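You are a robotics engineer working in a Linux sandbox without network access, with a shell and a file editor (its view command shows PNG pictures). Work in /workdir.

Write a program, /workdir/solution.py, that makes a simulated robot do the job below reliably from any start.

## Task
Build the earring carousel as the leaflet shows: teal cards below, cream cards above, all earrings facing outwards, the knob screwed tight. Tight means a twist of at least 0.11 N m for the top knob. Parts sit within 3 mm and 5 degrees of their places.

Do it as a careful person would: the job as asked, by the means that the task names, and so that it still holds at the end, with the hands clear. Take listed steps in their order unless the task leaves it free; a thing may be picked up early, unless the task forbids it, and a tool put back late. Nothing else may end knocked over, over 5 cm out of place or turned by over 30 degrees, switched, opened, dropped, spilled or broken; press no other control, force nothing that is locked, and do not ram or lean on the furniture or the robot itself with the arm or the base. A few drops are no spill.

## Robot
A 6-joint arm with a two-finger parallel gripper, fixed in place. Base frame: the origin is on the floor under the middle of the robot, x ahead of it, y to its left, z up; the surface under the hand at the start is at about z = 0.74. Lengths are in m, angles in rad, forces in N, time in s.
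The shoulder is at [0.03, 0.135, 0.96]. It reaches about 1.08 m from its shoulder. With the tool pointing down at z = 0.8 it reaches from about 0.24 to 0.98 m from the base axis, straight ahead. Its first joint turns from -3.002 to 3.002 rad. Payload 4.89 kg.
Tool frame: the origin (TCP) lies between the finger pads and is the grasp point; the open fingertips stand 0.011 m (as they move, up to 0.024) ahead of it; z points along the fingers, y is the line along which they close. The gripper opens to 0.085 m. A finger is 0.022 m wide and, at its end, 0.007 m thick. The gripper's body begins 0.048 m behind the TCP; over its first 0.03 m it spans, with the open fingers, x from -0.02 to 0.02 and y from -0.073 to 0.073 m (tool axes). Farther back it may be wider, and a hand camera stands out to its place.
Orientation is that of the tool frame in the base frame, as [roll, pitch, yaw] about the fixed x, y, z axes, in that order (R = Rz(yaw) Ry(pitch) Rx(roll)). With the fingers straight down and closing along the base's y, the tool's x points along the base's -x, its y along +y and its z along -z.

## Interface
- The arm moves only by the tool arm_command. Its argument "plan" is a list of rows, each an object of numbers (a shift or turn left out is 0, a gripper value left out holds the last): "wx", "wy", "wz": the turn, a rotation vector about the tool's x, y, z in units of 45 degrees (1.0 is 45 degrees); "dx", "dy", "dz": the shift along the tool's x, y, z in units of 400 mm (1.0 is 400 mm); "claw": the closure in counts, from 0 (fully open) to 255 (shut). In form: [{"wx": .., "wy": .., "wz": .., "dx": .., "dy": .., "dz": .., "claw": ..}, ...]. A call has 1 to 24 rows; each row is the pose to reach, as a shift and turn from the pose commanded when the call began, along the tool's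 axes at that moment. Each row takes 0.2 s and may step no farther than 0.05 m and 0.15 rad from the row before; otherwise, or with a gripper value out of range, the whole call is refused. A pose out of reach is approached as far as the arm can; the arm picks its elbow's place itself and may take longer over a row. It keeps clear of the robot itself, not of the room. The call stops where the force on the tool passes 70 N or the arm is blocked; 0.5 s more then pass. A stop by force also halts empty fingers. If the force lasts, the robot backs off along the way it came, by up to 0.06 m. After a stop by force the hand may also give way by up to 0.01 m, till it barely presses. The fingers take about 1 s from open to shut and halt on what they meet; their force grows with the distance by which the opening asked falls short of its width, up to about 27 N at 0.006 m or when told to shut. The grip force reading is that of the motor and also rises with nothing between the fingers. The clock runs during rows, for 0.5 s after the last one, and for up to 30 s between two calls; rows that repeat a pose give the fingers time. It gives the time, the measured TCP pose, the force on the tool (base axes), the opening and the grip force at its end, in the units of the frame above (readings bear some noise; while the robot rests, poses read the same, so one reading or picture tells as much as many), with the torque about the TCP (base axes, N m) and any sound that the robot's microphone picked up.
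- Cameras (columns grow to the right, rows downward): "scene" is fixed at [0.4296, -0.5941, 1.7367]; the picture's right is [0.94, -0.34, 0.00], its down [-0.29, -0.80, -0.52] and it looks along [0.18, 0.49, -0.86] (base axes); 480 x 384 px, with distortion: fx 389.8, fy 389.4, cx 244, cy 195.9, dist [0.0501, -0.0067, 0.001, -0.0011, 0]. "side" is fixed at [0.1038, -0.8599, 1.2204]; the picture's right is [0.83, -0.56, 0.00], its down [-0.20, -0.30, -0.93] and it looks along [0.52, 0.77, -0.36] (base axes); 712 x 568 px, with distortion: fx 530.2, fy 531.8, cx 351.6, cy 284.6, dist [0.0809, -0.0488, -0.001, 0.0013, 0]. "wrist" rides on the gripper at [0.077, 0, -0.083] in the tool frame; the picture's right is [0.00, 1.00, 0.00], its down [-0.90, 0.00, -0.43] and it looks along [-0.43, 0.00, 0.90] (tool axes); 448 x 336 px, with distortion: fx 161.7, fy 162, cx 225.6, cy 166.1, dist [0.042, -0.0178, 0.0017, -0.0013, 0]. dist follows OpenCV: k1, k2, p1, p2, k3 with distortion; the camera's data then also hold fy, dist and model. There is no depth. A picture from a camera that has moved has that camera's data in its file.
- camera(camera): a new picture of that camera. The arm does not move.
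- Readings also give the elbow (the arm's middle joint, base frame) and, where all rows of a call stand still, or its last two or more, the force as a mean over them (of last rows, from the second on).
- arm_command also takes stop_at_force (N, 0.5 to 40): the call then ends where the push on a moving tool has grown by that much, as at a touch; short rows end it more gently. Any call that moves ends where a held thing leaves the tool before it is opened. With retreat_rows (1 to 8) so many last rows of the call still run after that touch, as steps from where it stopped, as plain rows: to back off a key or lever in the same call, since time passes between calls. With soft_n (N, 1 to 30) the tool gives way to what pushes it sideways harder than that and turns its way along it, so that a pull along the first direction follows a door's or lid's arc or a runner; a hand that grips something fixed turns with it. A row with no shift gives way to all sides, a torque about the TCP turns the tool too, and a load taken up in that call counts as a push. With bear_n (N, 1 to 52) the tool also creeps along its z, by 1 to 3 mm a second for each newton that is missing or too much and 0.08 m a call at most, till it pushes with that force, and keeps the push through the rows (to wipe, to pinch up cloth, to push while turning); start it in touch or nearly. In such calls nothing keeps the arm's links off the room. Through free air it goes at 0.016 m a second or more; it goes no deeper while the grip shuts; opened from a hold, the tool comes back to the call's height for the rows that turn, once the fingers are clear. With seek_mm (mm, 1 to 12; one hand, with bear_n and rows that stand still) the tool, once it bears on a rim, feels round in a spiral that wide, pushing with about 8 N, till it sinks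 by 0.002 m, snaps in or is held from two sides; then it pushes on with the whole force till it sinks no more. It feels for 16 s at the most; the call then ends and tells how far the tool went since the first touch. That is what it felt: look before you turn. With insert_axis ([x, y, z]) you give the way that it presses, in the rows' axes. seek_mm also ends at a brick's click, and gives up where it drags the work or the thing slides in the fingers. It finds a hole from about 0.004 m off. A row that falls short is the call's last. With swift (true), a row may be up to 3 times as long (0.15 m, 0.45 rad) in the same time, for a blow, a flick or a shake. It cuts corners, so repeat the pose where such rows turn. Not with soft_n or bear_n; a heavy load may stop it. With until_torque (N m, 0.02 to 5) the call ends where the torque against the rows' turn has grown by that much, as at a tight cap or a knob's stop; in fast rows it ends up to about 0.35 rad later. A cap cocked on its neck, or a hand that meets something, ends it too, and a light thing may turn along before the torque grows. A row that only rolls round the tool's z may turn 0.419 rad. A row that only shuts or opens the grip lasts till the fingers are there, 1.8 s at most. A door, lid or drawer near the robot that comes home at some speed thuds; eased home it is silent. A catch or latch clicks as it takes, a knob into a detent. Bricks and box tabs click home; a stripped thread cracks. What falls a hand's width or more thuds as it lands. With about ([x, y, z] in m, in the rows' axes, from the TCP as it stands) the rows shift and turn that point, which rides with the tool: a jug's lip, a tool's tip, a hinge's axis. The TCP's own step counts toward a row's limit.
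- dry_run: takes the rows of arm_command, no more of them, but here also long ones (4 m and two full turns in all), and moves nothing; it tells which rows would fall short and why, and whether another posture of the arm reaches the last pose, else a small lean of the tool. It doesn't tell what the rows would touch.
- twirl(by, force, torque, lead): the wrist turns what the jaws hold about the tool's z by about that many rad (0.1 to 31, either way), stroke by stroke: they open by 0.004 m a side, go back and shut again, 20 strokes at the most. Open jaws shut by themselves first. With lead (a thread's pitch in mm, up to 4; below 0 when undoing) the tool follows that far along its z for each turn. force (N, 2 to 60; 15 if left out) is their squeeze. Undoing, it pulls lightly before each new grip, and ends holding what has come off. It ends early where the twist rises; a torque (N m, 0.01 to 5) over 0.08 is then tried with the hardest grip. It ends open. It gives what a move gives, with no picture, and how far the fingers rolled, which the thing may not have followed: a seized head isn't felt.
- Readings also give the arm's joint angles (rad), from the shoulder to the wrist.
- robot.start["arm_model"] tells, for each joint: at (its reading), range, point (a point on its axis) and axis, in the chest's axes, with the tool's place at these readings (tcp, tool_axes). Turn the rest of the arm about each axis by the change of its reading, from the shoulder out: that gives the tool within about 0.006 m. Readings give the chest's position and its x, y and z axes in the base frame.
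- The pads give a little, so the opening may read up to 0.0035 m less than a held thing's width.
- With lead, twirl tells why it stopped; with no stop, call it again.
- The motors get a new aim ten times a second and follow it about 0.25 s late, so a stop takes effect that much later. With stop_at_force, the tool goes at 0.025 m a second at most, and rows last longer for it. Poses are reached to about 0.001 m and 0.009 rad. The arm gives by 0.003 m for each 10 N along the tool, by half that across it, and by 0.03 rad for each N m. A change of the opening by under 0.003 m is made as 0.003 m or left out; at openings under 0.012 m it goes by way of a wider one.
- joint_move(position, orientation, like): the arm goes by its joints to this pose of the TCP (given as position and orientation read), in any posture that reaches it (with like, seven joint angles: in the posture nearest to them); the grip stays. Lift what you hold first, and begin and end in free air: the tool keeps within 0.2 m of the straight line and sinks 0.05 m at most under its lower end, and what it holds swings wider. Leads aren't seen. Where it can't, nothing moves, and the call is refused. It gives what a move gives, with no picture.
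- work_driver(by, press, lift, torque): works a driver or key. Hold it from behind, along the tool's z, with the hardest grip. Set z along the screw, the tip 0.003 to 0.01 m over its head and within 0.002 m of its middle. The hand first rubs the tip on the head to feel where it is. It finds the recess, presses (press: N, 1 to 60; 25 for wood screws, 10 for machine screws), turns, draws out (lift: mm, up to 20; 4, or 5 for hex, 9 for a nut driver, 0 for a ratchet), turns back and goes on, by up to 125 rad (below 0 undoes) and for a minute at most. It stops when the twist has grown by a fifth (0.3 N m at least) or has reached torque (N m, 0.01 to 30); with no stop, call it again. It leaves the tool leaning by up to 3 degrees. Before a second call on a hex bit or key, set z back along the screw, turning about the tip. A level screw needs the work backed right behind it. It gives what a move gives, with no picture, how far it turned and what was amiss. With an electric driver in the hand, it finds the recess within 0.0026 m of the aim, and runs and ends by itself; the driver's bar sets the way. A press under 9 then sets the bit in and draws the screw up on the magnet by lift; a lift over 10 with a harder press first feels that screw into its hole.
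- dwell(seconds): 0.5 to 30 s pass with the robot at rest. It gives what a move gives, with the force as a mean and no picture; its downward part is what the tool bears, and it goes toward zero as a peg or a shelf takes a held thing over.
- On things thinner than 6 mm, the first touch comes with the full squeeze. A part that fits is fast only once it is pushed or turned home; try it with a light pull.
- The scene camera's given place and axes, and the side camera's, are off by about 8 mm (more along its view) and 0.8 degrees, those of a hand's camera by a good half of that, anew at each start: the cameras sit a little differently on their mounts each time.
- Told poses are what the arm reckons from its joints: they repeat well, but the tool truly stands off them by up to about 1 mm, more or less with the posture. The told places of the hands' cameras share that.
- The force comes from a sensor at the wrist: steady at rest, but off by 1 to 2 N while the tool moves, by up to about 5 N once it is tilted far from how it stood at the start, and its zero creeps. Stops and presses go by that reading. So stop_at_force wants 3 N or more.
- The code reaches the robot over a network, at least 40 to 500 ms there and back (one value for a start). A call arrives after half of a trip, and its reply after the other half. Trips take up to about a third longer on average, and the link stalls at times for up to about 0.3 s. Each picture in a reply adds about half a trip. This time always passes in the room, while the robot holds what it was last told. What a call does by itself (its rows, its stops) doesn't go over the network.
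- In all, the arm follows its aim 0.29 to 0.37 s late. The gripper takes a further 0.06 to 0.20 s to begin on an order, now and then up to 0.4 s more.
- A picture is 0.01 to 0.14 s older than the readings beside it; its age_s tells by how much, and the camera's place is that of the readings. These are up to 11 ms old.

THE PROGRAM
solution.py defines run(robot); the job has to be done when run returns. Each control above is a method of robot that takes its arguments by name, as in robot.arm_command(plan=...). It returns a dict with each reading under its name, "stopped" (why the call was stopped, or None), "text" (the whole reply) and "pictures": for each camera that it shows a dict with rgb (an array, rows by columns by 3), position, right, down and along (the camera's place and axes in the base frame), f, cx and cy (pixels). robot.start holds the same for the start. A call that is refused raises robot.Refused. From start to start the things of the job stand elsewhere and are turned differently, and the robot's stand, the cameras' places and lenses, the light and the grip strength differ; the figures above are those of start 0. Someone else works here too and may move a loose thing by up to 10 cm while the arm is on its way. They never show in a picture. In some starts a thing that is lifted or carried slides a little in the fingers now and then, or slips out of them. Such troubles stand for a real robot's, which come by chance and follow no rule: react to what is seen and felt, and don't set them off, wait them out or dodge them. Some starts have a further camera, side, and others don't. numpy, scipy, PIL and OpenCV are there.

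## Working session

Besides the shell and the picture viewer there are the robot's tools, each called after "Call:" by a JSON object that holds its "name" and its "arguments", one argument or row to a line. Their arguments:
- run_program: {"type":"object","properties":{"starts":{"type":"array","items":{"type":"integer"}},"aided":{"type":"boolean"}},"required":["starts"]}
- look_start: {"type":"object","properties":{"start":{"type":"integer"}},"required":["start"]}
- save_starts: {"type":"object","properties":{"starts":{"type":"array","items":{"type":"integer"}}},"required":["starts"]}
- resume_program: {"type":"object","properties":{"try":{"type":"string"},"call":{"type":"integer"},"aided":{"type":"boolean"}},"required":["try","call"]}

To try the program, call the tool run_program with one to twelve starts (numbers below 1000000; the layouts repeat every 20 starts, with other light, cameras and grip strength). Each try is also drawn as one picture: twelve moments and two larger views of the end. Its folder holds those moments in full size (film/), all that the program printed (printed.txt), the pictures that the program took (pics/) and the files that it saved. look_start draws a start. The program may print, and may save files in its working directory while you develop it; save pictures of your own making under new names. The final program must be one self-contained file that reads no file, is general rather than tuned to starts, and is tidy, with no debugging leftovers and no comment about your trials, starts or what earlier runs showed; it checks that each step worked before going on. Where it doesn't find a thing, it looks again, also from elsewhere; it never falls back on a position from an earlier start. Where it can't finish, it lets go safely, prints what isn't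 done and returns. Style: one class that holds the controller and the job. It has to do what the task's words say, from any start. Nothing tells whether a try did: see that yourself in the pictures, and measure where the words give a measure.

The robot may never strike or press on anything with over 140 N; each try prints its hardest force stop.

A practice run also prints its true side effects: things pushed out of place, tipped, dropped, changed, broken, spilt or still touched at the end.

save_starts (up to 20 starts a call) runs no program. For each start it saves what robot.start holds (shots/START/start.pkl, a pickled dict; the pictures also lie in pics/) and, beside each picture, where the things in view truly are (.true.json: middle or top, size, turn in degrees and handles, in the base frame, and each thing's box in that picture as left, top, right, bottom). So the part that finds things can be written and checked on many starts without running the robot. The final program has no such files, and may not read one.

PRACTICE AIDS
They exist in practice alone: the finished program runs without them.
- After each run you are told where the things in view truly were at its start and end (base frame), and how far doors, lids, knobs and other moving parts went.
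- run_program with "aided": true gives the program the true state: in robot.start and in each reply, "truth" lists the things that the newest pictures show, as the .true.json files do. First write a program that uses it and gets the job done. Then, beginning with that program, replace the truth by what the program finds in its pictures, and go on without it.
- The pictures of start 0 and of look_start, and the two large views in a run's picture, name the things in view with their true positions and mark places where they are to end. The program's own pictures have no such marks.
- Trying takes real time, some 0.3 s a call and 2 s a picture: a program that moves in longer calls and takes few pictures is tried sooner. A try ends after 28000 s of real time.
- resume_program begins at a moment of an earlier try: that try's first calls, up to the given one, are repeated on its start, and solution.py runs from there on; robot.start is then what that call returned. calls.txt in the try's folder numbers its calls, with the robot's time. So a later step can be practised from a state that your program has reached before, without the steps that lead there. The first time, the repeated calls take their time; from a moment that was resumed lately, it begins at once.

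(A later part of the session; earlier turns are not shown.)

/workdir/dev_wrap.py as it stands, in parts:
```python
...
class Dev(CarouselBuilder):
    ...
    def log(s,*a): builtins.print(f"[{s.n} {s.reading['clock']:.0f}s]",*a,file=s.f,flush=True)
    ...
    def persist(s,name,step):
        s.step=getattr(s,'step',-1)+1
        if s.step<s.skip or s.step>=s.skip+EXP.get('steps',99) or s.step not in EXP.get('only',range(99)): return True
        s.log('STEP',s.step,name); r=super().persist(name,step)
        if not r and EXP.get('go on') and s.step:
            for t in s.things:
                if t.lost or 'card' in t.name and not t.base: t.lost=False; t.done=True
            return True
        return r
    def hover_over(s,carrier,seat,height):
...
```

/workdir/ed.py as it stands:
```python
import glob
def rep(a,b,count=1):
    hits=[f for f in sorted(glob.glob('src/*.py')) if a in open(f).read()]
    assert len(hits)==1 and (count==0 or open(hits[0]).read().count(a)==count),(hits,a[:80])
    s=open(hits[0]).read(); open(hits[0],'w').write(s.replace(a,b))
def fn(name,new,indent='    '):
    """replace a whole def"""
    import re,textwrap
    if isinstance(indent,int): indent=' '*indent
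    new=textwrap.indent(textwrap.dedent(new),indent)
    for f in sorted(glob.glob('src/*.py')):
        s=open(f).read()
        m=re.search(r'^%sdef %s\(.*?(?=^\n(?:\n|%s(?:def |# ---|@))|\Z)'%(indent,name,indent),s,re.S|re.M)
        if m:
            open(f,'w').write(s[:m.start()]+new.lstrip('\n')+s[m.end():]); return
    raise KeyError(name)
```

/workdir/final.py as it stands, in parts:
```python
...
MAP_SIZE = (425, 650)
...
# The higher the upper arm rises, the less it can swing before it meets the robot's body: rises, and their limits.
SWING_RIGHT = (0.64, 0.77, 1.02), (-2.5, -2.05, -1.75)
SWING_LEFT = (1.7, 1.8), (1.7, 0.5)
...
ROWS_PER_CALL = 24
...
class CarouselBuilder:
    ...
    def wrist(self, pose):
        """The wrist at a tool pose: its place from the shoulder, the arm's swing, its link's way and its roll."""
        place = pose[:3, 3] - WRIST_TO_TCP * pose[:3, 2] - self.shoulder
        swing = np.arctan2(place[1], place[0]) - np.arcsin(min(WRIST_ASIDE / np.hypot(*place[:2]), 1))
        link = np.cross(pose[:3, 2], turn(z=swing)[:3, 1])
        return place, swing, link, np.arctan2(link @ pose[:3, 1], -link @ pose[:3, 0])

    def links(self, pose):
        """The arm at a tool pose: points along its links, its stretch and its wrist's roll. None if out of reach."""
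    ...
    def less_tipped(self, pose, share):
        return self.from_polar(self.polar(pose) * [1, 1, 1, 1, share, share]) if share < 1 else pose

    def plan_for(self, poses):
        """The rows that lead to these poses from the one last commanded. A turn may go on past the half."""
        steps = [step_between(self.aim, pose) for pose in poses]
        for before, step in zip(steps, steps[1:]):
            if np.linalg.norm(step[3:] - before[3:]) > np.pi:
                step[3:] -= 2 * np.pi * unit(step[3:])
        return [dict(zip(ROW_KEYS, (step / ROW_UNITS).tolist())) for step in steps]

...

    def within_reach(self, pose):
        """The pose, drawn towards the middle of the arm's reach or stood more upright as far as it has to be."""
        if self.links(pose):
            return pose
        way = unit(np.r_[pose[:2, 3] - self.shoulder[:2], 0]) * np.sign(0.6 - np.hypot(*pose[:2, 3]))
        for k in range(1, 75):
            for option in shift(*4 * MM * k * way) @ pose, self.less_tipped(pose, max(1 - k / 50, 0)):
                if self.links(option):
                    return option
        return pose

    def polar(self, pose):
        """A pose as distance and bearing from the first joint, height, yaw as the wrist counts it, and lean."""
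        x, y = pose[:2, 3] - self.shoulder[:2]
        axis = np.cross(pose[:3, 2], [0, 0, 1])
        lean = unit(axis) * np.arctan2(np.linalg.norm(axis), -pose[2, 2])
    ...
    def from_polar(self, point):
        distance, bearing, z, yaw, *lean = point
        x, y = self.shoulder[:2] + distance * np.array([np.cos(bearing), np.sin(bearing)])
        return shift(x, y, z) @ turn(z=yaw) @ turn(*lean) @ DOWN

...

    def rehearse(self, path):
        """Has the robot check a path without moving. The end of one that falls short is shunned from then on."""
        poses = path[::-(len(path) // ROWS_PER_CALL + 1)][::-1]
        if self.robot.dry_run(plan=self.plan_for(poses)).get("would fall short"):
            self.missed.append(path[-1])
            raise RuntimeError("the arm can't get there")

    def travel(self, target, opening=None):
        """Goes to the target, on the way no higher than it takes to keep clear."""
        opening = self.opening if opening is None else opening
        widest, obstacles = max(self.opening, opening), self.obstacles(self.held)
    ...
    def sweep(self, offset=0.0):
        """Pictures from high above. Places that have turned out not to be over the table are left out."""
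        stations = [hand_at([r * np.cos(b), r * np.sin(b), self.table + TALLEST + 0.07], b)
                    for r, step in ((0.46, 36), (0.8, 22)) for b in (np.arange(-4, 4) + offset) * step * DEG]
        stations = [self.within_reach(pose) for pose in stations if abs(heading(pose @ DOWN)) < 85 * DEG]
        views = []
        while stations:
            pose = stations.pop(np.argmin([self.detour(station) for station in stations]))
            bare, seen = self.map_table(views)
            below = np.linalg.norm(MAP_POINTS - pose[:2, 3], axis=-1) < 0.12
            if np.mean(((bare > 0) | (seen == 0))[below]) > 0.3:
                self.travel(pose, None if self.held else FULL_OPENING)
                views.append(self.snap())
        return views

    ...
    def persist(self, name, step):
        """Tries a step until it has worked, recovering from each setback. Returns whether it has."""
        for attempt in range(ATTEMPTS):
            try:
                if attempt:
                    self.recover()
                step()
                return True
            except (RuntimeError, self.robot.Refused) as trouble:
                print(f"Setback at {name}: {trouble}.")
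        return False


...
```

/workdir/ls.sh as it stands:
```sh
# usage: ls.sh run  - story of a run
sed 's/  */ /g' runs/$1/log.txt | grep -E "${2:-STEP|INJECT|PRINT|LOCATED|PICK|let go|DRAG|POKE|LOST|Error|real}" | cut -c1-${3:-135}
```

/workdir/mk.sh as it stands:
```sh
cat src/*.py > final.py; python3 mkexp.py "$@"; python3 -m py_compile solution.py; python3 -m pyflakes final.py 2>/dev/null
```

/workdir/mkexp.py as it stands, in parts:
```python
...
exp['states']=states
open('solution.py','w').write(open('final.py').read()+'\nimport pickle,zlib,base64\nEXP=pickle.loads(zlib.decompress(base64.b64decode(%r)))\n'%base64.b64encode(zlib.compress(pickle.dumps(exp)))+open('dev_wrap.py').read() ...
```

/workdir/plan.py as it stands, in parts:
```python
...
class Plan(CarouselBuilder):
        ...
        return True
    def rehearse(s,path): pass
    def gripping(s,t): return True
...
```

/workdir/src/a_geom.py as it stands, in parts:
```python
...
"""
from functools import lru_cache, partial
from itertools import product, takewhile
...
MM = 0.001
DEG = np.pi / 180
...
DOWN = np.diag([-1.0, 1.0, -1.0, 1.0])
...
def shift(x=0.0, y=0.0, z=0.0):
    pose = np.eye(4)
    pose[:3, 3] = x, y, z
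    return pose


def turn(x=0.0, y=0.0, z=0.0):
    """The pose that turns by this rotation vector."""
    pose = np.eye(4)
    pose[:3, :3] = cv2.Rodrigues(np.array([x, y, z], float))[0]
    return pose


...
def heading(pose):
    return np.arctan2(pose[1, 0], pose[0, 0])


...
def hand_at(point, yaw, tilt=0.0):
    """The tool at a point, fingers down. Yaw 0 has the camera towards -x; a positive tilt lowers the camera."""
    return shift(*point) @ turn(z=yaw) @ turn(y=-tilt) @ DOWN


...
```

```bash
cd /workdir && head -30 src/a_geom.py && python3 - <<'E'
exec(open('ed.py').read())
fn('within_reach','''
def within_reach(self, pose):
    """The pose, drawn towards the middle of the arm's reach or stood more upright as far as it has to be."""
    if self.links(pose):
        return pose
    distance, bearing = self.polar(pose)[:2]
    outward = np.array([4 * MM * np.sign(0.55 - distance), 0, 0, 0, 0, 0])
    forward = -np.sign(bearing) * 6 * MM / distance * np.array([0, 1, 0, 1, 0, 0])
    for k in range(1, 75):
        for option in (self.from_polar(self.polar(pose) + k * outward), self.less_tipped(pose, max(1 - k / 50, 0)),
                       self.from_polar(self.polar(pose) + k * forward)):
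            if self.links(option):
                return option
    return pose
''')
fn('rehearse','''
def rehearse(self, path):
    """Has the robot check a path without moving. The end of one that it can't follow is shunned from then on."""
    poses = path[::-(len(path) // ROWS_PER_CALL + 1)][::-1]
    report = self.robot.dry_run(plan=self.plan_for(poses)).get("would fall short") or ""
    rows = [int(row) for row in re.findall(r"\\d+", report.split("(")[0])]
    if len(rows) > 2 or len(poses) in rows:
        self.missed.append(path[-1])
        raise RuntimeError("the arm can't get there")
''')
rep("stations = [self.within_reach(pose) for pose in stations if abs(heading(pose @ DOWN)) < 85 * DEG]\n",
    "stations = [self.within_reach(pose) for pose in stations if abs(heading(pose @ DOWN)) < 85 * DEG]\n        stations = list(filter(self.can_reach, stations))\n")
rep("from functools import","import re\nfrom functools import")
E
head -12 src/a_geom.py; cat > t37.py <<'E'
exec(open('plan.py').read().split("if __name__")[0])
B=Plan(7); B.things=[]; B.edge=shift(-1,0,0.74)@turn(z=np.pi); B.clutter_gap=np.zeros(MAP_SIZE); B.clutter_top=np.full(MAP_SIZE,1.08)
B.aim=hand_at([0.05,-0.46,1.03],0); B.aim=shift(0.05,-0.46,1.03)@DOWN
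def drive(p,*a,**k):
    for q in p: print(q[:3,3].round(3),B.links(q) is not None,round(B.wrist(q)[1],2))
B.drive=drive
B.travel(shift(0.142,-0.4375,1.15)@turn(z=-72*DEG)@DOWN)
E
sh mk.sh; python3 t37.py
```

```text
"""Builds the earring carousel: ring, large tier, teal cards, spacer, small tier, knob, cream cards.

Every part is a set of convex prisms. The same models serve to measure the parts in the hand camera's
pictures, to plan grips and paths that touch nothing, and to check each step. Poses are 4 x 4 matrices.
A part's origin is the middle of its underside, and a card's earrings face along its x axis.
"""
from functools import lru_cache, partial
from itertools import product, takewhile
from types import SimpleNamespace

import cv2
import numpy as np
from scipy import ndimage, sparse
from scipy.spatial import ConvexHull, cKDTree
from scipy.spatial.distance import cdist
from scipy.spatial.transform import Rotation

MM = 0.001
DEG = np.pi / 180
QUARTER = np.pi / 2
DOWN = np.diag([-1.0, 1.0, -1.0, 1.0])


# ------------------------------------------------------------------------------------------------ poses

def shift(x=0.0, y=0.0, z=0.0):
    pose = np.eye(4)
    pose[:3, 3] = x, y, z
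    return pose

"""Builds the earring carousel: ring, large tier, teal cards, spacer, small tier, knob, cream cards.

Every part is a set of convex prisms. The same models serve to measure the parts in the hand camera's
pictures, to plan grips and paths that touch nothing, and to check each step. Poses are 4 x 4 matrices.
A part's origin is the middle of its underside, and a card's earrings face along its x axis.
"""
import re
from functools import lru_cache, partial
from itertools import product, takewhile
from types import SimpleNamespace

import cv2
[ 0.11 -0.46  1.05] True -1.74
[ 0.11 -0.46  1.08] True -1.74
[ 0.11 -0.46  1.12] True -1.74
[ 0.11 -0.46  1.17] True -1.74
[ 0.11 -0.46  1.21] True -1.74
[ 0.11 -0.46  1.23] True -1.75
[ 0.11 -0.46  1.23] True -1.74
[ 0.11 -0.45  1.24] True -1.74
[ 0.11 -0.45  1.24] True -1.74
[ 0.11 -0.45  1.24] True -1.75
[ 0.11 -0.45  1.24] True -1.74
[ 0.11 -0.45  1.24] True -1.74
[ 0.11 -0.45  1.24] True -1.75
[ 0.12 -0.45  1.24] True -1.73
[ 0.12 -0.44  1.24] True -1.72
[ 0.13 -0.44  1.24] True -1.7
[ 0.14 -0.44  1.24] True -1.68
[ 0.14 -0.44  1.2 ] True -1.67
[ 0.14 -0.44  1.17] True -1.67
[ 0.14 -0.44  1.15] True -1.67
[ 0.14 -0.44  1.15] True -1.67
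```

```bash
cd /workdir && python3 - <<'E'
exec(open('ed.py').read())
rep("except (RuntimeError, self.robot.Refused) as trouble:","except Exception as trouble:")
s=open('dev_wrap.py').read()
s=s.replace("s.log('STEP',s.step,name); r=super().persist(name,step)","""s.log('STEP',s.step,name)
        def logged():
            try: step()
            except RuntimeError: raise
            except Exception: s.log('BUG',traceback.format_exc()); raise
        r=super().persist(name,logged)""")
open('dev_wrap.py','w').write(s)
E
sh mk.sh "dict(only=[0,11,12],drops={'card':1.0},when=(0.15,0.6),limit=330,seed=2)"
```

```text
(no output)
```

Call:
{"name": "run_program", "arguments": {
  "starts": [47,30],
  "aided": true
}}

```text
start 47: the program ran to its end; ended at 502 s after 229 calls; force stops 0; side effects: none; picture: runs/050_start47/film.png
truly, at the start (base frame, m): carousel foot middle [0.448, -0.451, 0.842], turned -22.0 degrees; bearing ring middle [0.634, -0.566, 0.745], turned -15.0 degrees; spacer tube middle [0.526, -0.125, 0.767], turned 50.0 degrees; large tier middle [0.599, -0.327, 0.76], turned 135.0 degrees; earring card middle [0.909, -0.282, 0.782], turned -137.0 degrees; earring card middle [0.759, -0.42, 0.782], turned -137.0 degrees; earring card middle [0.375, -0.733, 0.782], turned -136.0 degrees; earring card middle [0.326, -0.78, 0.782], turned -136.0 degrees; small tier middle [0.242, -0.567, 0.775], turned -41.0 degrees; earring card middle [0.859, -0.328, 0.782], turned -137.0 degrees; earring card middle [0.709, -0.466, 0.782], turned -137.0 degrees; earring card middle [0.424, -0.685, 0.782], turned -136.0 degrees; earring card middle [0.229, -0.875, 0.782], turned -136.0 degrees; top knob middle [0.234, -0.961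, 0.749], turned -102.0 degrees
truly, at the end (base frame, m): carousel foot middle [0.448, -0.451, 0.842], turned -22.0 degrees; bearing ring middle [0.634, -0.566, 0.745], turned -15.0 degrees; spacer tube middle [0.526, -0.125, 0.767], turned 50.0 degrees; large tier middle [0.599, -0.327, 0.76], turned 135.0 degrees; earring card middle [0.909, -0.282, 0.782], turned -137.0 degrees; earring card middle [0.759, -0.42, 0.782], turned -137.0 degrees; earring card middle [0.375, -0.733, 0.782], turned -136.0 degrees; earring card middle [0.326, -0.78, 0.782], turned -136.0 degrees; small tier middle [0.242, -0.567, 0.775], turned -41.0 degrees; earring card middle [0.27, -0.535, 0.78], turned 139.0 degrees; earring card middle [0.709, -0.466, 0.782], turned -137.0 degrees; earring card middle [0.424, -0.685, 0.782], turned -136.0 degrees; earring card middle [0.273, -0.595, 0.78], turned 49.0 degrees; top knob middle [0.234, -0.961, 0.749], turned -102.0 degrees; card rack middle [0.328, -0.782, 0.751], turned -136.0 degrees; earring card middle [0.278, -0.828, 0.782], turned -136.0 degrees
Setback at finding the parts: the arm can't get there.
Setback at cream card 1: the arm stopped in row 0: the held thing left the tool.
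Setback at cream card 2: the arm stopped in row 0: the held thing left the tool.
The carousel is built.

start 30: the program ran to its end; ended at 461 s after 215 calls; force stops 0; side effects: none; picture: runs/050_start30/film.png
truly, at the start (base frame, m): carousel foot middle [0.607, 0.173, 0.842], turned -102.0 degrees; bearing ring middle [0.756, 0.241, 0.745], turned 83.0 degrees; spacer tube middle [0.913, 0.558, 0.767], turned -125.0 degrees; large tier middle [0.487, 0.422, 0.76], turned -96.0 degrees; earring card middle [0.735, 0.631, 0.782], turned -90.0 degrees; earring card middle [0.736, 0.427, 0.782], turned -90.0 degrees; earring card middle [0.773, 0.077, 0.782], turned -84.0 degrees; earring card middle [0.78, 0.009, 0.782], turned -84.0 degrees; small tier middle [0.641, -0.018, 0.775], turned -117.0 degrees; earring card middle [0.736, 0.563, 0.782], turned -90.0 degrees; earring card middle [0.736, 0.359, 0.782], turned -90.0 degrees; earring card middle [0.766, 0.144, 0.782], turned -84.0 degrees; earring card middle [0.793, -0.126, 0.782], turned -84.0 degrees; top knob middle [0.52, -0.115, 0.749], turned -161.0 degrees; earring card middle [0.786, -0.059, 0.782], turned -84.0 degrees
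truly, at the end (base frame, m): carousel foot middle [0.607, 0.173, 0.842], turned -102.0 degrees; bearing ring middle [0.756, 0.241, 0.745], turned 83.0 degrees; spacer tube middle [0.913, 0.558, 0.767], turned -125.0 degrees; large tier middle [0.487, 0.422, 0.76], turned -96.0 degrees; earring card middle [0.735, 0.631, 0.782], turned -90.0 degrees; earring card middle [0.736, 0.427, 0.782], turned -90.0 degrees; earring card middle [0.773, 0.077, 0.782], turned -84.0 degrees; earring card middle [0.78, 0.009, 0.782], turned -84.0 degrees; small tier middle [0.64, -0.018, 0.775], turned -117.0 degrees; earring card middle [0.66, 0.02, 0.78], turned 153.0 degrees; earring card middle [0.621, -0.056, 0.78], turned -27.0 degrees; earring card middle [0.766, 0.144, 0.782], turned -84.0 degrees; earring card middle [0.793, -0.126, 0.782], turned -84.0 degrees; top knob middle [0.52, -0.115, 0.749], turned -161.0 degrees; earring card middle [0.786, -0.059, 0.782], turned -84.0 degrees; card rack middle [0.782, 0.009, 0.751], turned -84.0 degrees
Setback at cream card 1: the arm stopped in row 0: the held thing left the tool.
Setback at cream card 2: the arm stopped in row 0: the held thing left the tool.
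The carousel is built.
```

```bash
cd /workdir; for r in 050_start47 050_start30; do sh ls.sh $r "STEP|INJECT|PRINT|LOCATED|PICK|let go|DRAG|POKE|LOST|Error|real|REHEARSE|SHORT|MOVED|SLIDE|BUG" 230; echo; done; tail -18 /tmp/mc1.txt
```

```text
[0 0s] STEP 0 finding the parts
[1 0s] REHEARSE [ 142.1 -437.5 1150. ] [ 0. 0. -1.] row 9, 10, 11, 12, 13 (row 9: the arm would meet the robot's body; short by 0.002 m and 0.052 rad; another posture of the arm reaches the last pose)
[1 0s] PRINT Setback at finding the parts: the arm can't get there.
[39 89s] STEP 11 cream card 1
[42 91s] PICK cream card tilt 30 gyaw -90.0 roll -1.4 span 0.71 gaps [20. 20. 20. 20. 20. 20. 20.]
[50 102s] INJECT cream card row 10 of 24
[52 102s] SLIDE cream card world [ 94.6 68.4 -68.6] tilt 0.0 -> 90.0 at [0.599, -0.146, 0.742] after 7.0 w 0.0
[52 107s] PRINT Setback at cream card 1: the arm stopped in row 0: the held thing left the tool.
[57 113s] LOST ['cream card'] v 14
[60 117s] LOCATED cream card at [ 599.5 -145.4 1. ] lean 90 x_up -1.00 top 105 base None err [ 0.5 0.6 -1. ] yaw 39.0 tilt 90
[68 151s] DRAG True 72 at [681.1 120.5 1. ] lean 90 x_up -1.00 top 105 base None err [-0.9 2.5 -1. ] yaw 37.0 tilt 90
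[77 171s] DRAG True 12 at [668.3 108.2 1. ] lean 90 x_up -1.00 top 120 base None err [-0.7 0.2 -1. ] yaw 39.3 tilt 90
[86 186s] DRAG True 20 at [645.5 179. 1. ] lean 90 x_up -1.00 top 120 base None err [-0.5 1. -1. ] yaw 39.2 tilt 90
[89 191s] PICK cream card tilt 0 gyaw -90.0 roll 1.6 span 0.76 gaps [20. 20. 20. 20. 20. 8.6 20. ]
[98 206s] SLIDE cream card world [ 0.2 0.3 -0. ] tilt 91.0 -> 41.0 at [0.62, 0.06, 0.881] after 8.4 w 0.0019
[99 213s] SLIDE cream card world [-0.7 0.1 0.8] tilt 41.0 -> 0.0 at [0.269, -0.536, 0.809] after 14.0 w 0.0019
[103 223s] let go at 0.6 F [0.4, -0.6, 0.4]
[108 231s] STEP 12 cream card 2
[111 234s] PICK cream card tilt 30 gyaw 90.0 roll 0.9 span 0.73 gaps [20. 20. 20. 20. 20. 20. 20.]
[119 245s] INJECT cream card row 4 of 18
[121 245s] SLIDE cream card world [ -4. -69.6 -68.6] tilt 0.0 -> 90.0 at [0.149, -0.769, 0.742] after 5.7 w 0.0
[121 249s] PRINT Setback at cream card 2: the arm stopped in row 0: the held thing left the tool.
[126 254s] LOST ['cream card'] v 23
[129 258s] LOCATED cream card at [ 148.3 -769.5 1. ] lean 90 x_up -1.00 top 135 base None err [-0.7 -0.5 -1. ] yaw -24.2 tilt 90
[137 293s] DRAG True 72 at [ 129.6 -497.6 1. ] lean 90 x_up -1.00 top 135 base None err [-1.4 2.4 -1. ] yaw -24.2 tilt 90
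[148 330s] DRAG True 72 at [ 322.6 -293.4 1. ] lean 90 x_up -1.00 top 135 base None err [-0.4 0.6 -1. ] yaw -24.3 tilt 90
[159 369s] DRAG True 72 at [480.9 -63.7 1. ] lean 90 x_up -1.00 top 135 base None err [-1.1 0.3 -1. ] yaw -24.4 tilt 90
[170 403s] DRAG True 72 at [680.6 133.1 1. ] lean 90 x_up -1.00 top 135 base None err [-0.4 4.1 -1. ] yaw -23.3 tilt 90
[180 425s] DRAG True 13 at [671.3 119.4 1. ] lean 90 x_up -1.00 top 120 base None err [-0.7 0.4 -1. ] yaw -24.9 tilt 90
[189 443s] DRAG True 18 at [645.5 179. 1. ] lean 90 x_up -1.00 top 121 base None err [-0.5 2. -1. ] yaw -24.2 tilt 90
[192 446s] PICK cream card tilt 0 gyaw -90.0 roll 1.6 span 0.77 gaps [20. 20. 20. 20. 20. 7. 20.]
[200 459s] SLIDE cream card world [ 0.3 -0.2 0.9] tilt 91.0 -> 43.0 at [0.617, 0.06, 0.896] after 8.5 w 0.0019
[201 466s] SLIDE cream card world [ 0.1 -0. -0.5] tilt 43.0 -> 0.0 at [0.307, -0.581, 0.818] after 14.1 w 0.0019
[224 494s] let go at 0.4 F [0.5, 0.6, -0.2]
[229 502s] PRINT The carousel is built.
[229 502s] real 450 cpu 108 pics 36

[0 0s] STEP 0 finding the parts
[39 92s] STEP 11 cream card 1
[42 95s] PICK cream card tilt 30 gyaw -90.0 roll -1.1 span 0.7 gaps [20. 20. 20. 20. 20. 20. 20.]
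[50 107s] INJECT cream card row 12 of 24
[52 107s] SLIDE cream card world [ 58.1 80.4 -66.6] tilt 0.0 -> 85.0 at [0.536, 0.32, 0.743] after 8.0 w 0.0
[52 113s] PRINT Setback at cream card 1: the arm stopped in row 0: the held thing left the tool.
[57 120s] LOST ['cream card'] v 15
[66 135s] LOCATED cream card at [535.9 319.7 4.9] lean 85 x_up -1.00 top 154 base None err [-0.1 -0.3 1.7] yaw -16.2 tilt 85
[72 150s] POKE True (0, array([497.2, 319.7, 0. ])) from at [535.9 319.7 4.9] lean 85 x_up -1.00 top 154 base None 
[78 159s] LOCATED cream card at [606.4 324.8 1. ] lean 90 x_up -1.00 top 180 base None err [ 1.4 -0.2 -1.1] yaw 41.1 tilt 90
[86 198s] DRAG True 72 at [359. 344. 1.] lean 90 x_up -1.00 top 180 base None err [-2. 0. -1.1] yaw 40.1 tilt 90
[96 223s] DRAG True 43 at [286.6 490.5 1. ] lean 90 x_up -1.00 top -179 base None err [-1.4 1.5 -1.1] yaw 40.3 tilt 90
[105 238s] DRAG True 14 at [282.6 480.2 1. ] lean 90 x_up -1.00 top 165 base None err [ 0.6 0.2 -1.1] yaw 41.1 tilt 90
[114 252s] DRAG True 14 at [231.6 490.5 1. ] lean 90 x_up -1.00 top 165 base None err [ 0.6 0.5 -1.1] yaw 41.3 tilt 90
[120 258s] LOST ['cream card'] v 25
[126 267s] LOCATED cream card at [231.7 490.1 1. ] lean 90 x_up -1.00 top 165 base None err [ 0.7 0.1 -1.1] yaw -26.1 tilt 90
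[126 267s] PICK cream card tilt 0 gyaw -90.0 roll 1.6 span 0.71 gaps [20. 20. 20. 20. 20. 9.1 20. ]
[134 282s] SLIDE cream card world [ 0.3 -0.3 0.4] tilt 91.0 -> 15.0 at [0.461, 0.138, 0.811] after 8.3 w 0.0021
[135 288s] SLIDE cream card world [ 0.2 -0.2 -0.5] tilt 15.0 -> 0.0 at [0.66, 0.018, 0.809] after 11.1 w 0.0021
[139 297s] let go at -0.2 F [-0.6, 1.2, -1.1]
[144 305s] STEP 12 cream card 2
[147 311s] PICK cream card tilt 30 gyaw -90.0 roll -1.4 span 0.61 gaps [20. 20. 20. 20. 20. 20. 20.]
[155 323s] INJECT cream card row 8 of 23
[157 323s] MOVED earring card [0.536, 0.32, 0.743] -116.0 85 -> [0.524, 0.307, 0.742] -98.0 90 tool [0.5001, 0.2602, 0.8563]
[157 323s] SLIDE cream card world [ 23.6 39.9 -67.9] tilt 0.0 -> 90.0 at [0.524, 0.307, 0.742] after 6.9 w 0.0
[157 328s] PRINT Setback at cream card 2: the arm stopped in row 0: the held thing left the tool.
[162 335s] LOST ['cream card'] v 32
[165 339s] LOCATED cream card at [524.5 307.6 1. ] lean 90 x_up -1.00 top 172 base None err [ 0.5 0.6 -1.1] yaw 19.4 tilt 90
[173 378s] DRAG True 72 at [332. 418.7 1. ] lean 90 x_up -1.00 top 172 base None err [-3. 0.7 -1.1] yaw 18.4 tilt 90
[184 406s] DRAG True 54 at [286.6 620.5 1. ] lean 90 x_up -1.00 top 173 base None err [-2.4 2.5 -1.1] yaw 18.5 tilt 90
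[193 420s] DRAG True 16 at [231.6 620.5 1. ] lean 90 x_up -1.00 top 174 base None err [-0.4 -0.5 -1.1] yaw 19.4 tilt 90
[196 422s] PICK cream card tilt 0 gyaw 90.0 roll 1.6 span 0.57 gaps [20. 20. 20. 20. 20. 9.8 20. ]
[205 436s] SLIDE cream card world [-0.3 -0.3 0.4] tilt 91.0 -> 21.0 at [0.385, 0.222, 0.812] after 8.3 w 0.0021
[206 443s] SLIDE cream card world [ 0. 0.1 -0.4] tilt 21.0 -> 0.0 at [0.622, -0.055, 0.809] after 12.0 w 0.0021
[210 452s] let go at 0.5 F [-0.2, 1.3, -0.3]
[215 461s] PRINT The carousel is built.
[215 461s] real 420 cpu 105 pics 39

22 ok cream r 0.74 [776. 165.] [-72.  42.] t 30 D281 D275 D156 D9 D52 cr90
23 ok cream r 0.68 [ 634. -361.] [-96.  41.] t 20 D282 D163 D18 D39 cr90
24 ok cream r 0.80 [ 837. -188.] [88. 26.] t 45 D268 D246 D277 D104 D17 D41 cr90
25 ok cream r 0.88 [941. -84.] [ 87. -10.] t 40 D225 D257 D279 D20 D37 cr90
26 ok cream r 0.76 [ 817. -106.] [61. 17.] t 55 D274 D214 D283 D278 D279 D76 D7 D53 cr90
27 ok cream r 0.77 [ 757. -319.] [-103.   10.] t 19 D282 D185 D20 D47 cr90
28 ok cream r 0.99 [ 828. -620.] [  1. -90.] t 19 D279 D163 D14 D46 cr90
29 ok cream r 0.85 [ 683. -578.] [ -75. -100.] t 17 D282 D67 D12 D49 cr90
30 ok cream r 0.80 [823. 225.] [55. 81.] t 29 D274 D283 D111 D5 D54 cr90
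31 ok cream r 0.67 [ 648. -317.] [-79.  27.] t 22 D281 D202 D16 D44 cr90
32 ok cream r 0.75 [811.   2.] [ 6. 80.] t 35 D249 D278 D277 D127 D10 D50 cr90
33 ok cream r 0.75 [ 780. -221.] [-64.   1.] t 26 D282 D156 D7 D53 cr90
34 ok cream r 1.00 [ 819. -658.] [ 17. -89.] t 22 D281 D208 D7 D53 cr90
35 ok cream r 0.66 [702. 158.] [-93.  94.] t 38 D279 D279 D278 D8 D53 cr90
36 ok cream r 0.93 [958. 260.] [ 71. -21.] t 41 D227 D275 D282 D280 D151 D17 D42 cr90
37 ok cream r 0.96 [1002.  177.] [85.  7.] t 47 D205 D283 D278 D281 D219 D18 D39 cr90
38 ok cream r 0.82 [ 876. -111.] [ 35. -70.] t 43 D243 D255 D277 D196 D20 D35 cr90
39 ok cream r 0.91 [ 736. -608.] [-58. -66.] t 17 D281 D175 D20 D36 cr90
```

```bash
cd /workdir && python3 - <<'E'
exec(open('ed.py').read())
rep("SWING_RIGHT = (0.64, 0.77, 1.02), (-2.5, -2.05, -1.75)","SWING_RIGHT = (0.64, 0.77, 1.02, 1.6, 1.7), (-2.5, -2.05, -1.75, -1.75, -1.65)")
E
awk 'length>120 {print FILENAME":"FNR": "length}' src/*.py | wc -l; cat src/a_geom.py | sed -n '24,280p'
```

```text
27

# ------------------------------------------------------------------------------------------------ poses

def shift(x=0.0, y=0.0, z=0.0):
    pose = np.eye(4)
    pose[:3, 3] = x, y, z
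    return pose


def turn(x=0.0, y=0.0, z=0.0):
    """The pose that turns by this rotation vector."""
    pose = np.eye(4)
    pose[:3, :3] = cv2.Rodrigues(np.array([x, y, z], float))[0]
    return pose


def nudge(step):
    """The pose for a six-vector of shift and rotation vector."""
    return shift(*step[:3]) @ turn(*step[3:])


def inverse(pose):
    return np.linalg.inv(pose)


def step_between(a, b):
    """The six-vector that leads from pose a to pose b, along a's axes."""
    delta = inverse(a) @ b
    return np.r_[delta[:3, 3], Rotation.from_matrix(delta[:3, :3]).as_rotvec()]


def between(a, b, stride, angle):
    """Even steps from pose a to pose b, none longer than this stride or angle."""
    step = step_between(a, b)
    count = int(max(np.linalg.norm(step[:3]) / stride, np.linalg.norm(step[3:]) / angle)) + 1
    return [a @ nudge(step * k / count) for k in range(1, count + 1)]


def separation(a, b):
    """How far two poses differ, a radian counting as 50 mm."""
    return np.linalg.norm(step_between(a, b) * np.repeat([1, 50 * MM], 3))


def nearest_on(path, pose):
    """The pose on a path, or just beyond it, that comes nearest to a pose."""
    a, b = min(zip(path, path[1:]), key=lambda ends: separation(ends[0], pose) + separation(ends[1], pose))
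    return min((a @ nudge(share * step_between(a, b)) for share in np.linspace(-1, 2, 151)),
               key=lambda option: separation(option, pose))


def apply(pose, points):
    return np.asarray(points) @ pose[:3, :3].T + pose[:3, 3]


def unit(vectors):
    return vectors / (np.linalg.norm(vectors, axis=-1, keepdims=True) + 1e-12)


def wrap(angle, period=2 * np.pi):
    return (angle + period / 2) % period - period / 2


def heading(pose):
    return np.arctan2(pose[1, 0], pose[0, 0])


def apart(a, b, axes=2):
    """The level distance between two poses, or with three axes the whole distance."""
    return np.linalg.norm(a[:axes, 3] - b[:axes, 3])


def leaning(pose):
    """The angle between a pose's z axis and the vertical."""
    return np.arccos(np.clip(pose[2, 2], -1, 1))


def centred(pose):
    """A part's pose in the tool frame once the pads have brought its axis midway between them."""
    upright = turn(*np.cross(pose[:3, 2], unit(pose[:3, 2] * [1, 0, 1])))
    return shift(*pose[:3, 3] * [1, 0, 1]) @ upright @ shift(*-pose[:3, 3]) @ pose


def hand_at(point, yaw, tilt=0.0):
    """The tool at a point, fingers down. Yaw 0 has the camera towards -x; a positive tilt lowers the camera."""
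    return shift(*point) @ turn(z=yaw) @ turn(y=-tilt) @ DOWN


# ------------------------------------------------------------------------------------------------ shapes, sizes in mm

def prism(outline, bottom, top):
    """Corners of an upright prism: first those of the bottom face, then those of the top face."""
    outline = np.asarray(outline, float)
    return np.vstack([np.c_[outline, np.full(len(outline), z)] for z in (bottom, top)]) * MM


def cylinder(radius, bottom, top):
    angles = np.linspace(0, 2 * np.pi, 64 if radius > 50 else 24, endpoint=False)
    return prism(radius * np.c_[np.cos(angles), np.sin(angles)], bottom, top)


def block(x0, x1, y0, y1, bottom, top):
    return prism([(x0, y0), (x1, y0), (x1, y1), (x0, y1)], bottom, top)


def skin(corners, gap):
    """Points on a prism's surface, about gap apart."""
    def between(a, b):
        count = int(np.linalg.norm(b - a, axis=1).max() / gap) + 2
        return (a + np.linspace(0, 1, count)[:, None, None] * (b - a)).reshape(-1, 3)

    low, high = (between(face, np.roll(face, 1, axis=0)) for face in np.split(corners, 2))
    points = np.vstack([corners, low, high, between(low, high),
                        between(low, low.mean(axis=0)), between(high, high.mean(axis=0))])
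    return points[np.unique(np.round(points / gap), axis=0, return_index=True)[1]]


def solid(corners, material=None, gap=4 * MM):
    """A convex prism. Its outline is looked for in pictures only if it has a material."""
    centre = corners.mean(axis=0)
    return SimpleNamespace(corners=corners, material=material, skin=skin(corners, gap), centre=centre,
                           radius=np.linalg.norm(corners - centre, axis=1).max(),
                           planes=np.unique(ConvexHull(corners).equations.round(6), axis=0))


def shape(solids, rims=(), **sizes):
    """A rigid model: its solids, and as (corners, kind) the rims of holes, slots and bright patches on their tops."""
    points = np.vstack([part.skin for part in solids])
    centre = (points.min(axis=0) + points.max(axis=0)) / 2
    return SimpleNamespace(solids=solids, rims=list(rims), skin=points, centre=centre,
                           extent=np.linalg.norm(points - centre, axis=1).max(), **sizes)


def tier_shape(radius, orbit, height):
    quarters = [turn(z=k * QUARTER) for k in range(4)]
    pockets = [solid(apply(q, block(orbit - 6, orbit + 6, -30, 30, 6, 21)), "walnut") for q in quarters]
    holes = [apply(q, block(orbit - 2.8, orbit + 2.8, -27.1, 27.1, 21, 21)) for q in quarters]
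    holes.append(cylinder(5.5, height, height))
    return shape([solid(cylinder(radius, 0, 6), "walnut"), solid(cylinder(16, 6, height), "walnut")] + pockets,
                 [(hole, "hollow") for hole in holes], radius=radius * MM, height=height * MM, width=32.8 * MM,
                 hold=(height - 25) * MM, waist=(height - 13) * MM, sag=20 * MM,
                 seats=[q @ shift(orbit * MM, 0, 6 * MM) for q in quarters])


def rack_shape():
    places = [68 * k for k in range(-2, 3)]
    return shape([solid(block(-25, 25, -170, 170, 0, 7.5), "oak")]
                 + [solid(block(-6, 6, y - 30, y + 30, 8, 23)) for y in places],
                 radius=25 * MM, height=23 * MM, seats=[shift(0, y * MM, 8 * MM) for y in places])


def card_shape(colour):
    return shape([solid(block(-1, 1, -26, 26, 0, 68), colour)], radius=26 * MM, height=68 * MM, width=2 * MM,
                 hold=54 * MM, sag=9 * MM)


def round_shape(radius, height, material, hold, bore=None):
    """A cylinder. Its ends are bevelled, so its outline is that of a slightly shorter one."""
    rims = [(cylinder(bore, height, height), "hollow")] if bore else []
    if material == "brass":
        rims.append((cylinder(radius - 0.4, height - 0.2, height - 0.2), "brass top"))
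    return shape([solid(cylinder(radius, 0.8, height - 0.8), material)], rims,
                 radius=radius * MM, height=height * MM, width=(2 * radius + 0.8) * MM, hold=hold * MM,
                 waist=height / 2 * MM, sag=min(height - hold - 2, 20) * MM)


SHAPES = {
    "foot": shape([solid(cylinder(69.2, 0, 15.5), "black"), solid(cylinder(5, 16, 191)), solid(cylinder(3, 191, 203))],
                  radius=70 * MM, height=203 * MM),
    "ring": round_shape(16, 10, "brass", hold=2, bore=5.5),
    "large tier": tier_shape(75, 58, 40),
    "spacer": round_shape(10.8, 55, "walnut", hold=30, bore=5.5),
    "small tier": tier_shape(58, 40, 70),
    "knob": round_shape(12.4, 18, "brass", hold=4),
    "rack": rack_shape(),
    "teal card": card_shape("teal"),
    "cream card": card_shape("cream"),
    "other card": card_shape(None),
    "table edge": shape([solid(block(-60, 0, -600, 600, -0.1, 0), "table")]),
}
SEAT_HEIGHT = {"ring": 16 * MM, "large tier": 26 * MM, "spacer": 66 * MM, "small tier": 121 * MM, "knob": 192 * MM}
STUD_LENGTH = 12 * MM
SLOT_DEPTH = 15 * MM
FULL_OPENING = 85 * MM


def make(name, pose, base=None):
    """A thing in the world. Its base is the rack, tier or foot that it sits in or on, or None if it is loose."""
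    return SimpleNamespace(name=name, model=SHAPES[name], pose=pose, base=base, lost=False, done=False, face=None)


def middle(thing):
    return apply(thing.pose, thing.model.centre)


def resting(model, rotation, point):
    """The pose in which a model, so turned, rests on a level top with its middle over a point of that top."""
    pose = rotation @ shift(*-model.centre)
    return shift(*point) @ shift(z=-apply(pose, model.skin)[:, 2].min()) @ pose


def turned_over(model):
    """The half turns about a model's middle: none, and about its x, y and z."""
    return [shift(*model.centre) @ turn(*np.pi * axis) @ shift(*-model.centre) for axis in np.eye(4, 3, -1)]


def overlap(a, b):
    """Whether the middle of either of two upright things lies over the other's base, or nearly."""
    def outside(inner, outer):
        planes = outer.model.solids[0].planes
        return (planes[np.abs(planes[:, 2]) < 0.5] @ inverse(outer.pose) @ inner.pose[:, 3]).max()

    return min(outside(a, b), outside(b, a)) < 10 * MM


def fingertip(opening):
    """How far the fingertips stand ahead of the TCP: they swing forward as they close."""
    return np.sqrt((57.5 * MM) ** 2 - (opening / 2 - 5.5 * MM) ** 2) - 33 * MM


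def pointing_at(point, yaw, tilt):
    """The shut hand with the lowest edge of its fingertips at a point."""
    return hand_at(point, yaw, tilt) @ shift(-np.sign(tilt) * 11 * MM, 0, -fingertip(0))


@lru_cache(maxsize=None)
def hand_shape(opening):
    """The gripper in the tool frame, at an opening given in mm."""
    def across(outline, half_width):
        return prism(outline, -half_width, half_width)[:, [2, 0, 1]]

    def lengthwise(outline, half_width):
        return prism(outline, -half_width, half_width)[:, [0, 2, 1]]

    half, tip = opening / 2, fingertip(opening * MM) / MM
    knuckle = np.array([62 + 7 * (opening / 85) ** 0.5 + 1, -62 - 28 * opening / 85])
    pads, backs, links = [], [], []
    for side in (np.array([1, 1]), np.array([-1, 1])):
        pad = [(half, tip), (half + 7, tip), (half + 7, tip - 37.5), (half, tip - 37.5)]
        back = [(half + 7, tip - 6), (half + 14, tip - 7), (half + 14, tip - 40), (half + 7, tip - 40)]
        link = [(half + 1, tip - 38), (half + 30, tip - 42), knuckle + (5 * opening / 85, 4),
                knuckle - (6, 6), (30, -92), (7, -80)]
        pads.append(solid(across(np.array(pad) * side, 11), "black"))
        backs.append(solid(across(np.array(back) * side, 8)))
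        links.append(solid(across(np.array(link) * side, 18), gap=8 * MM))
    palm = solid(across([(-20, -48), (20, -48), (43, -83), (38, -105), (-38, -105), (-43, -83)], 18), gap=8 * MM)
    rear = [solid(corners, gap=8 * MM) for corners in (
        cylinder(39, -190, -104),
        block(-56, -30, -17, 17, -123, -85),
        lengthwise([(77, -118), (100, -107), (90, -84), (63, -97)], 14),
        lengthwise([(36, -130), (72, -114), (68, -104), (36, -119)], 6))]
    return shape(pads + backs + links + [palm], fingers=np.vstack([s.skin for s in pads + backs]),
                 body=np.vstack([s.skin for s in links + [palm] + rear]))
```

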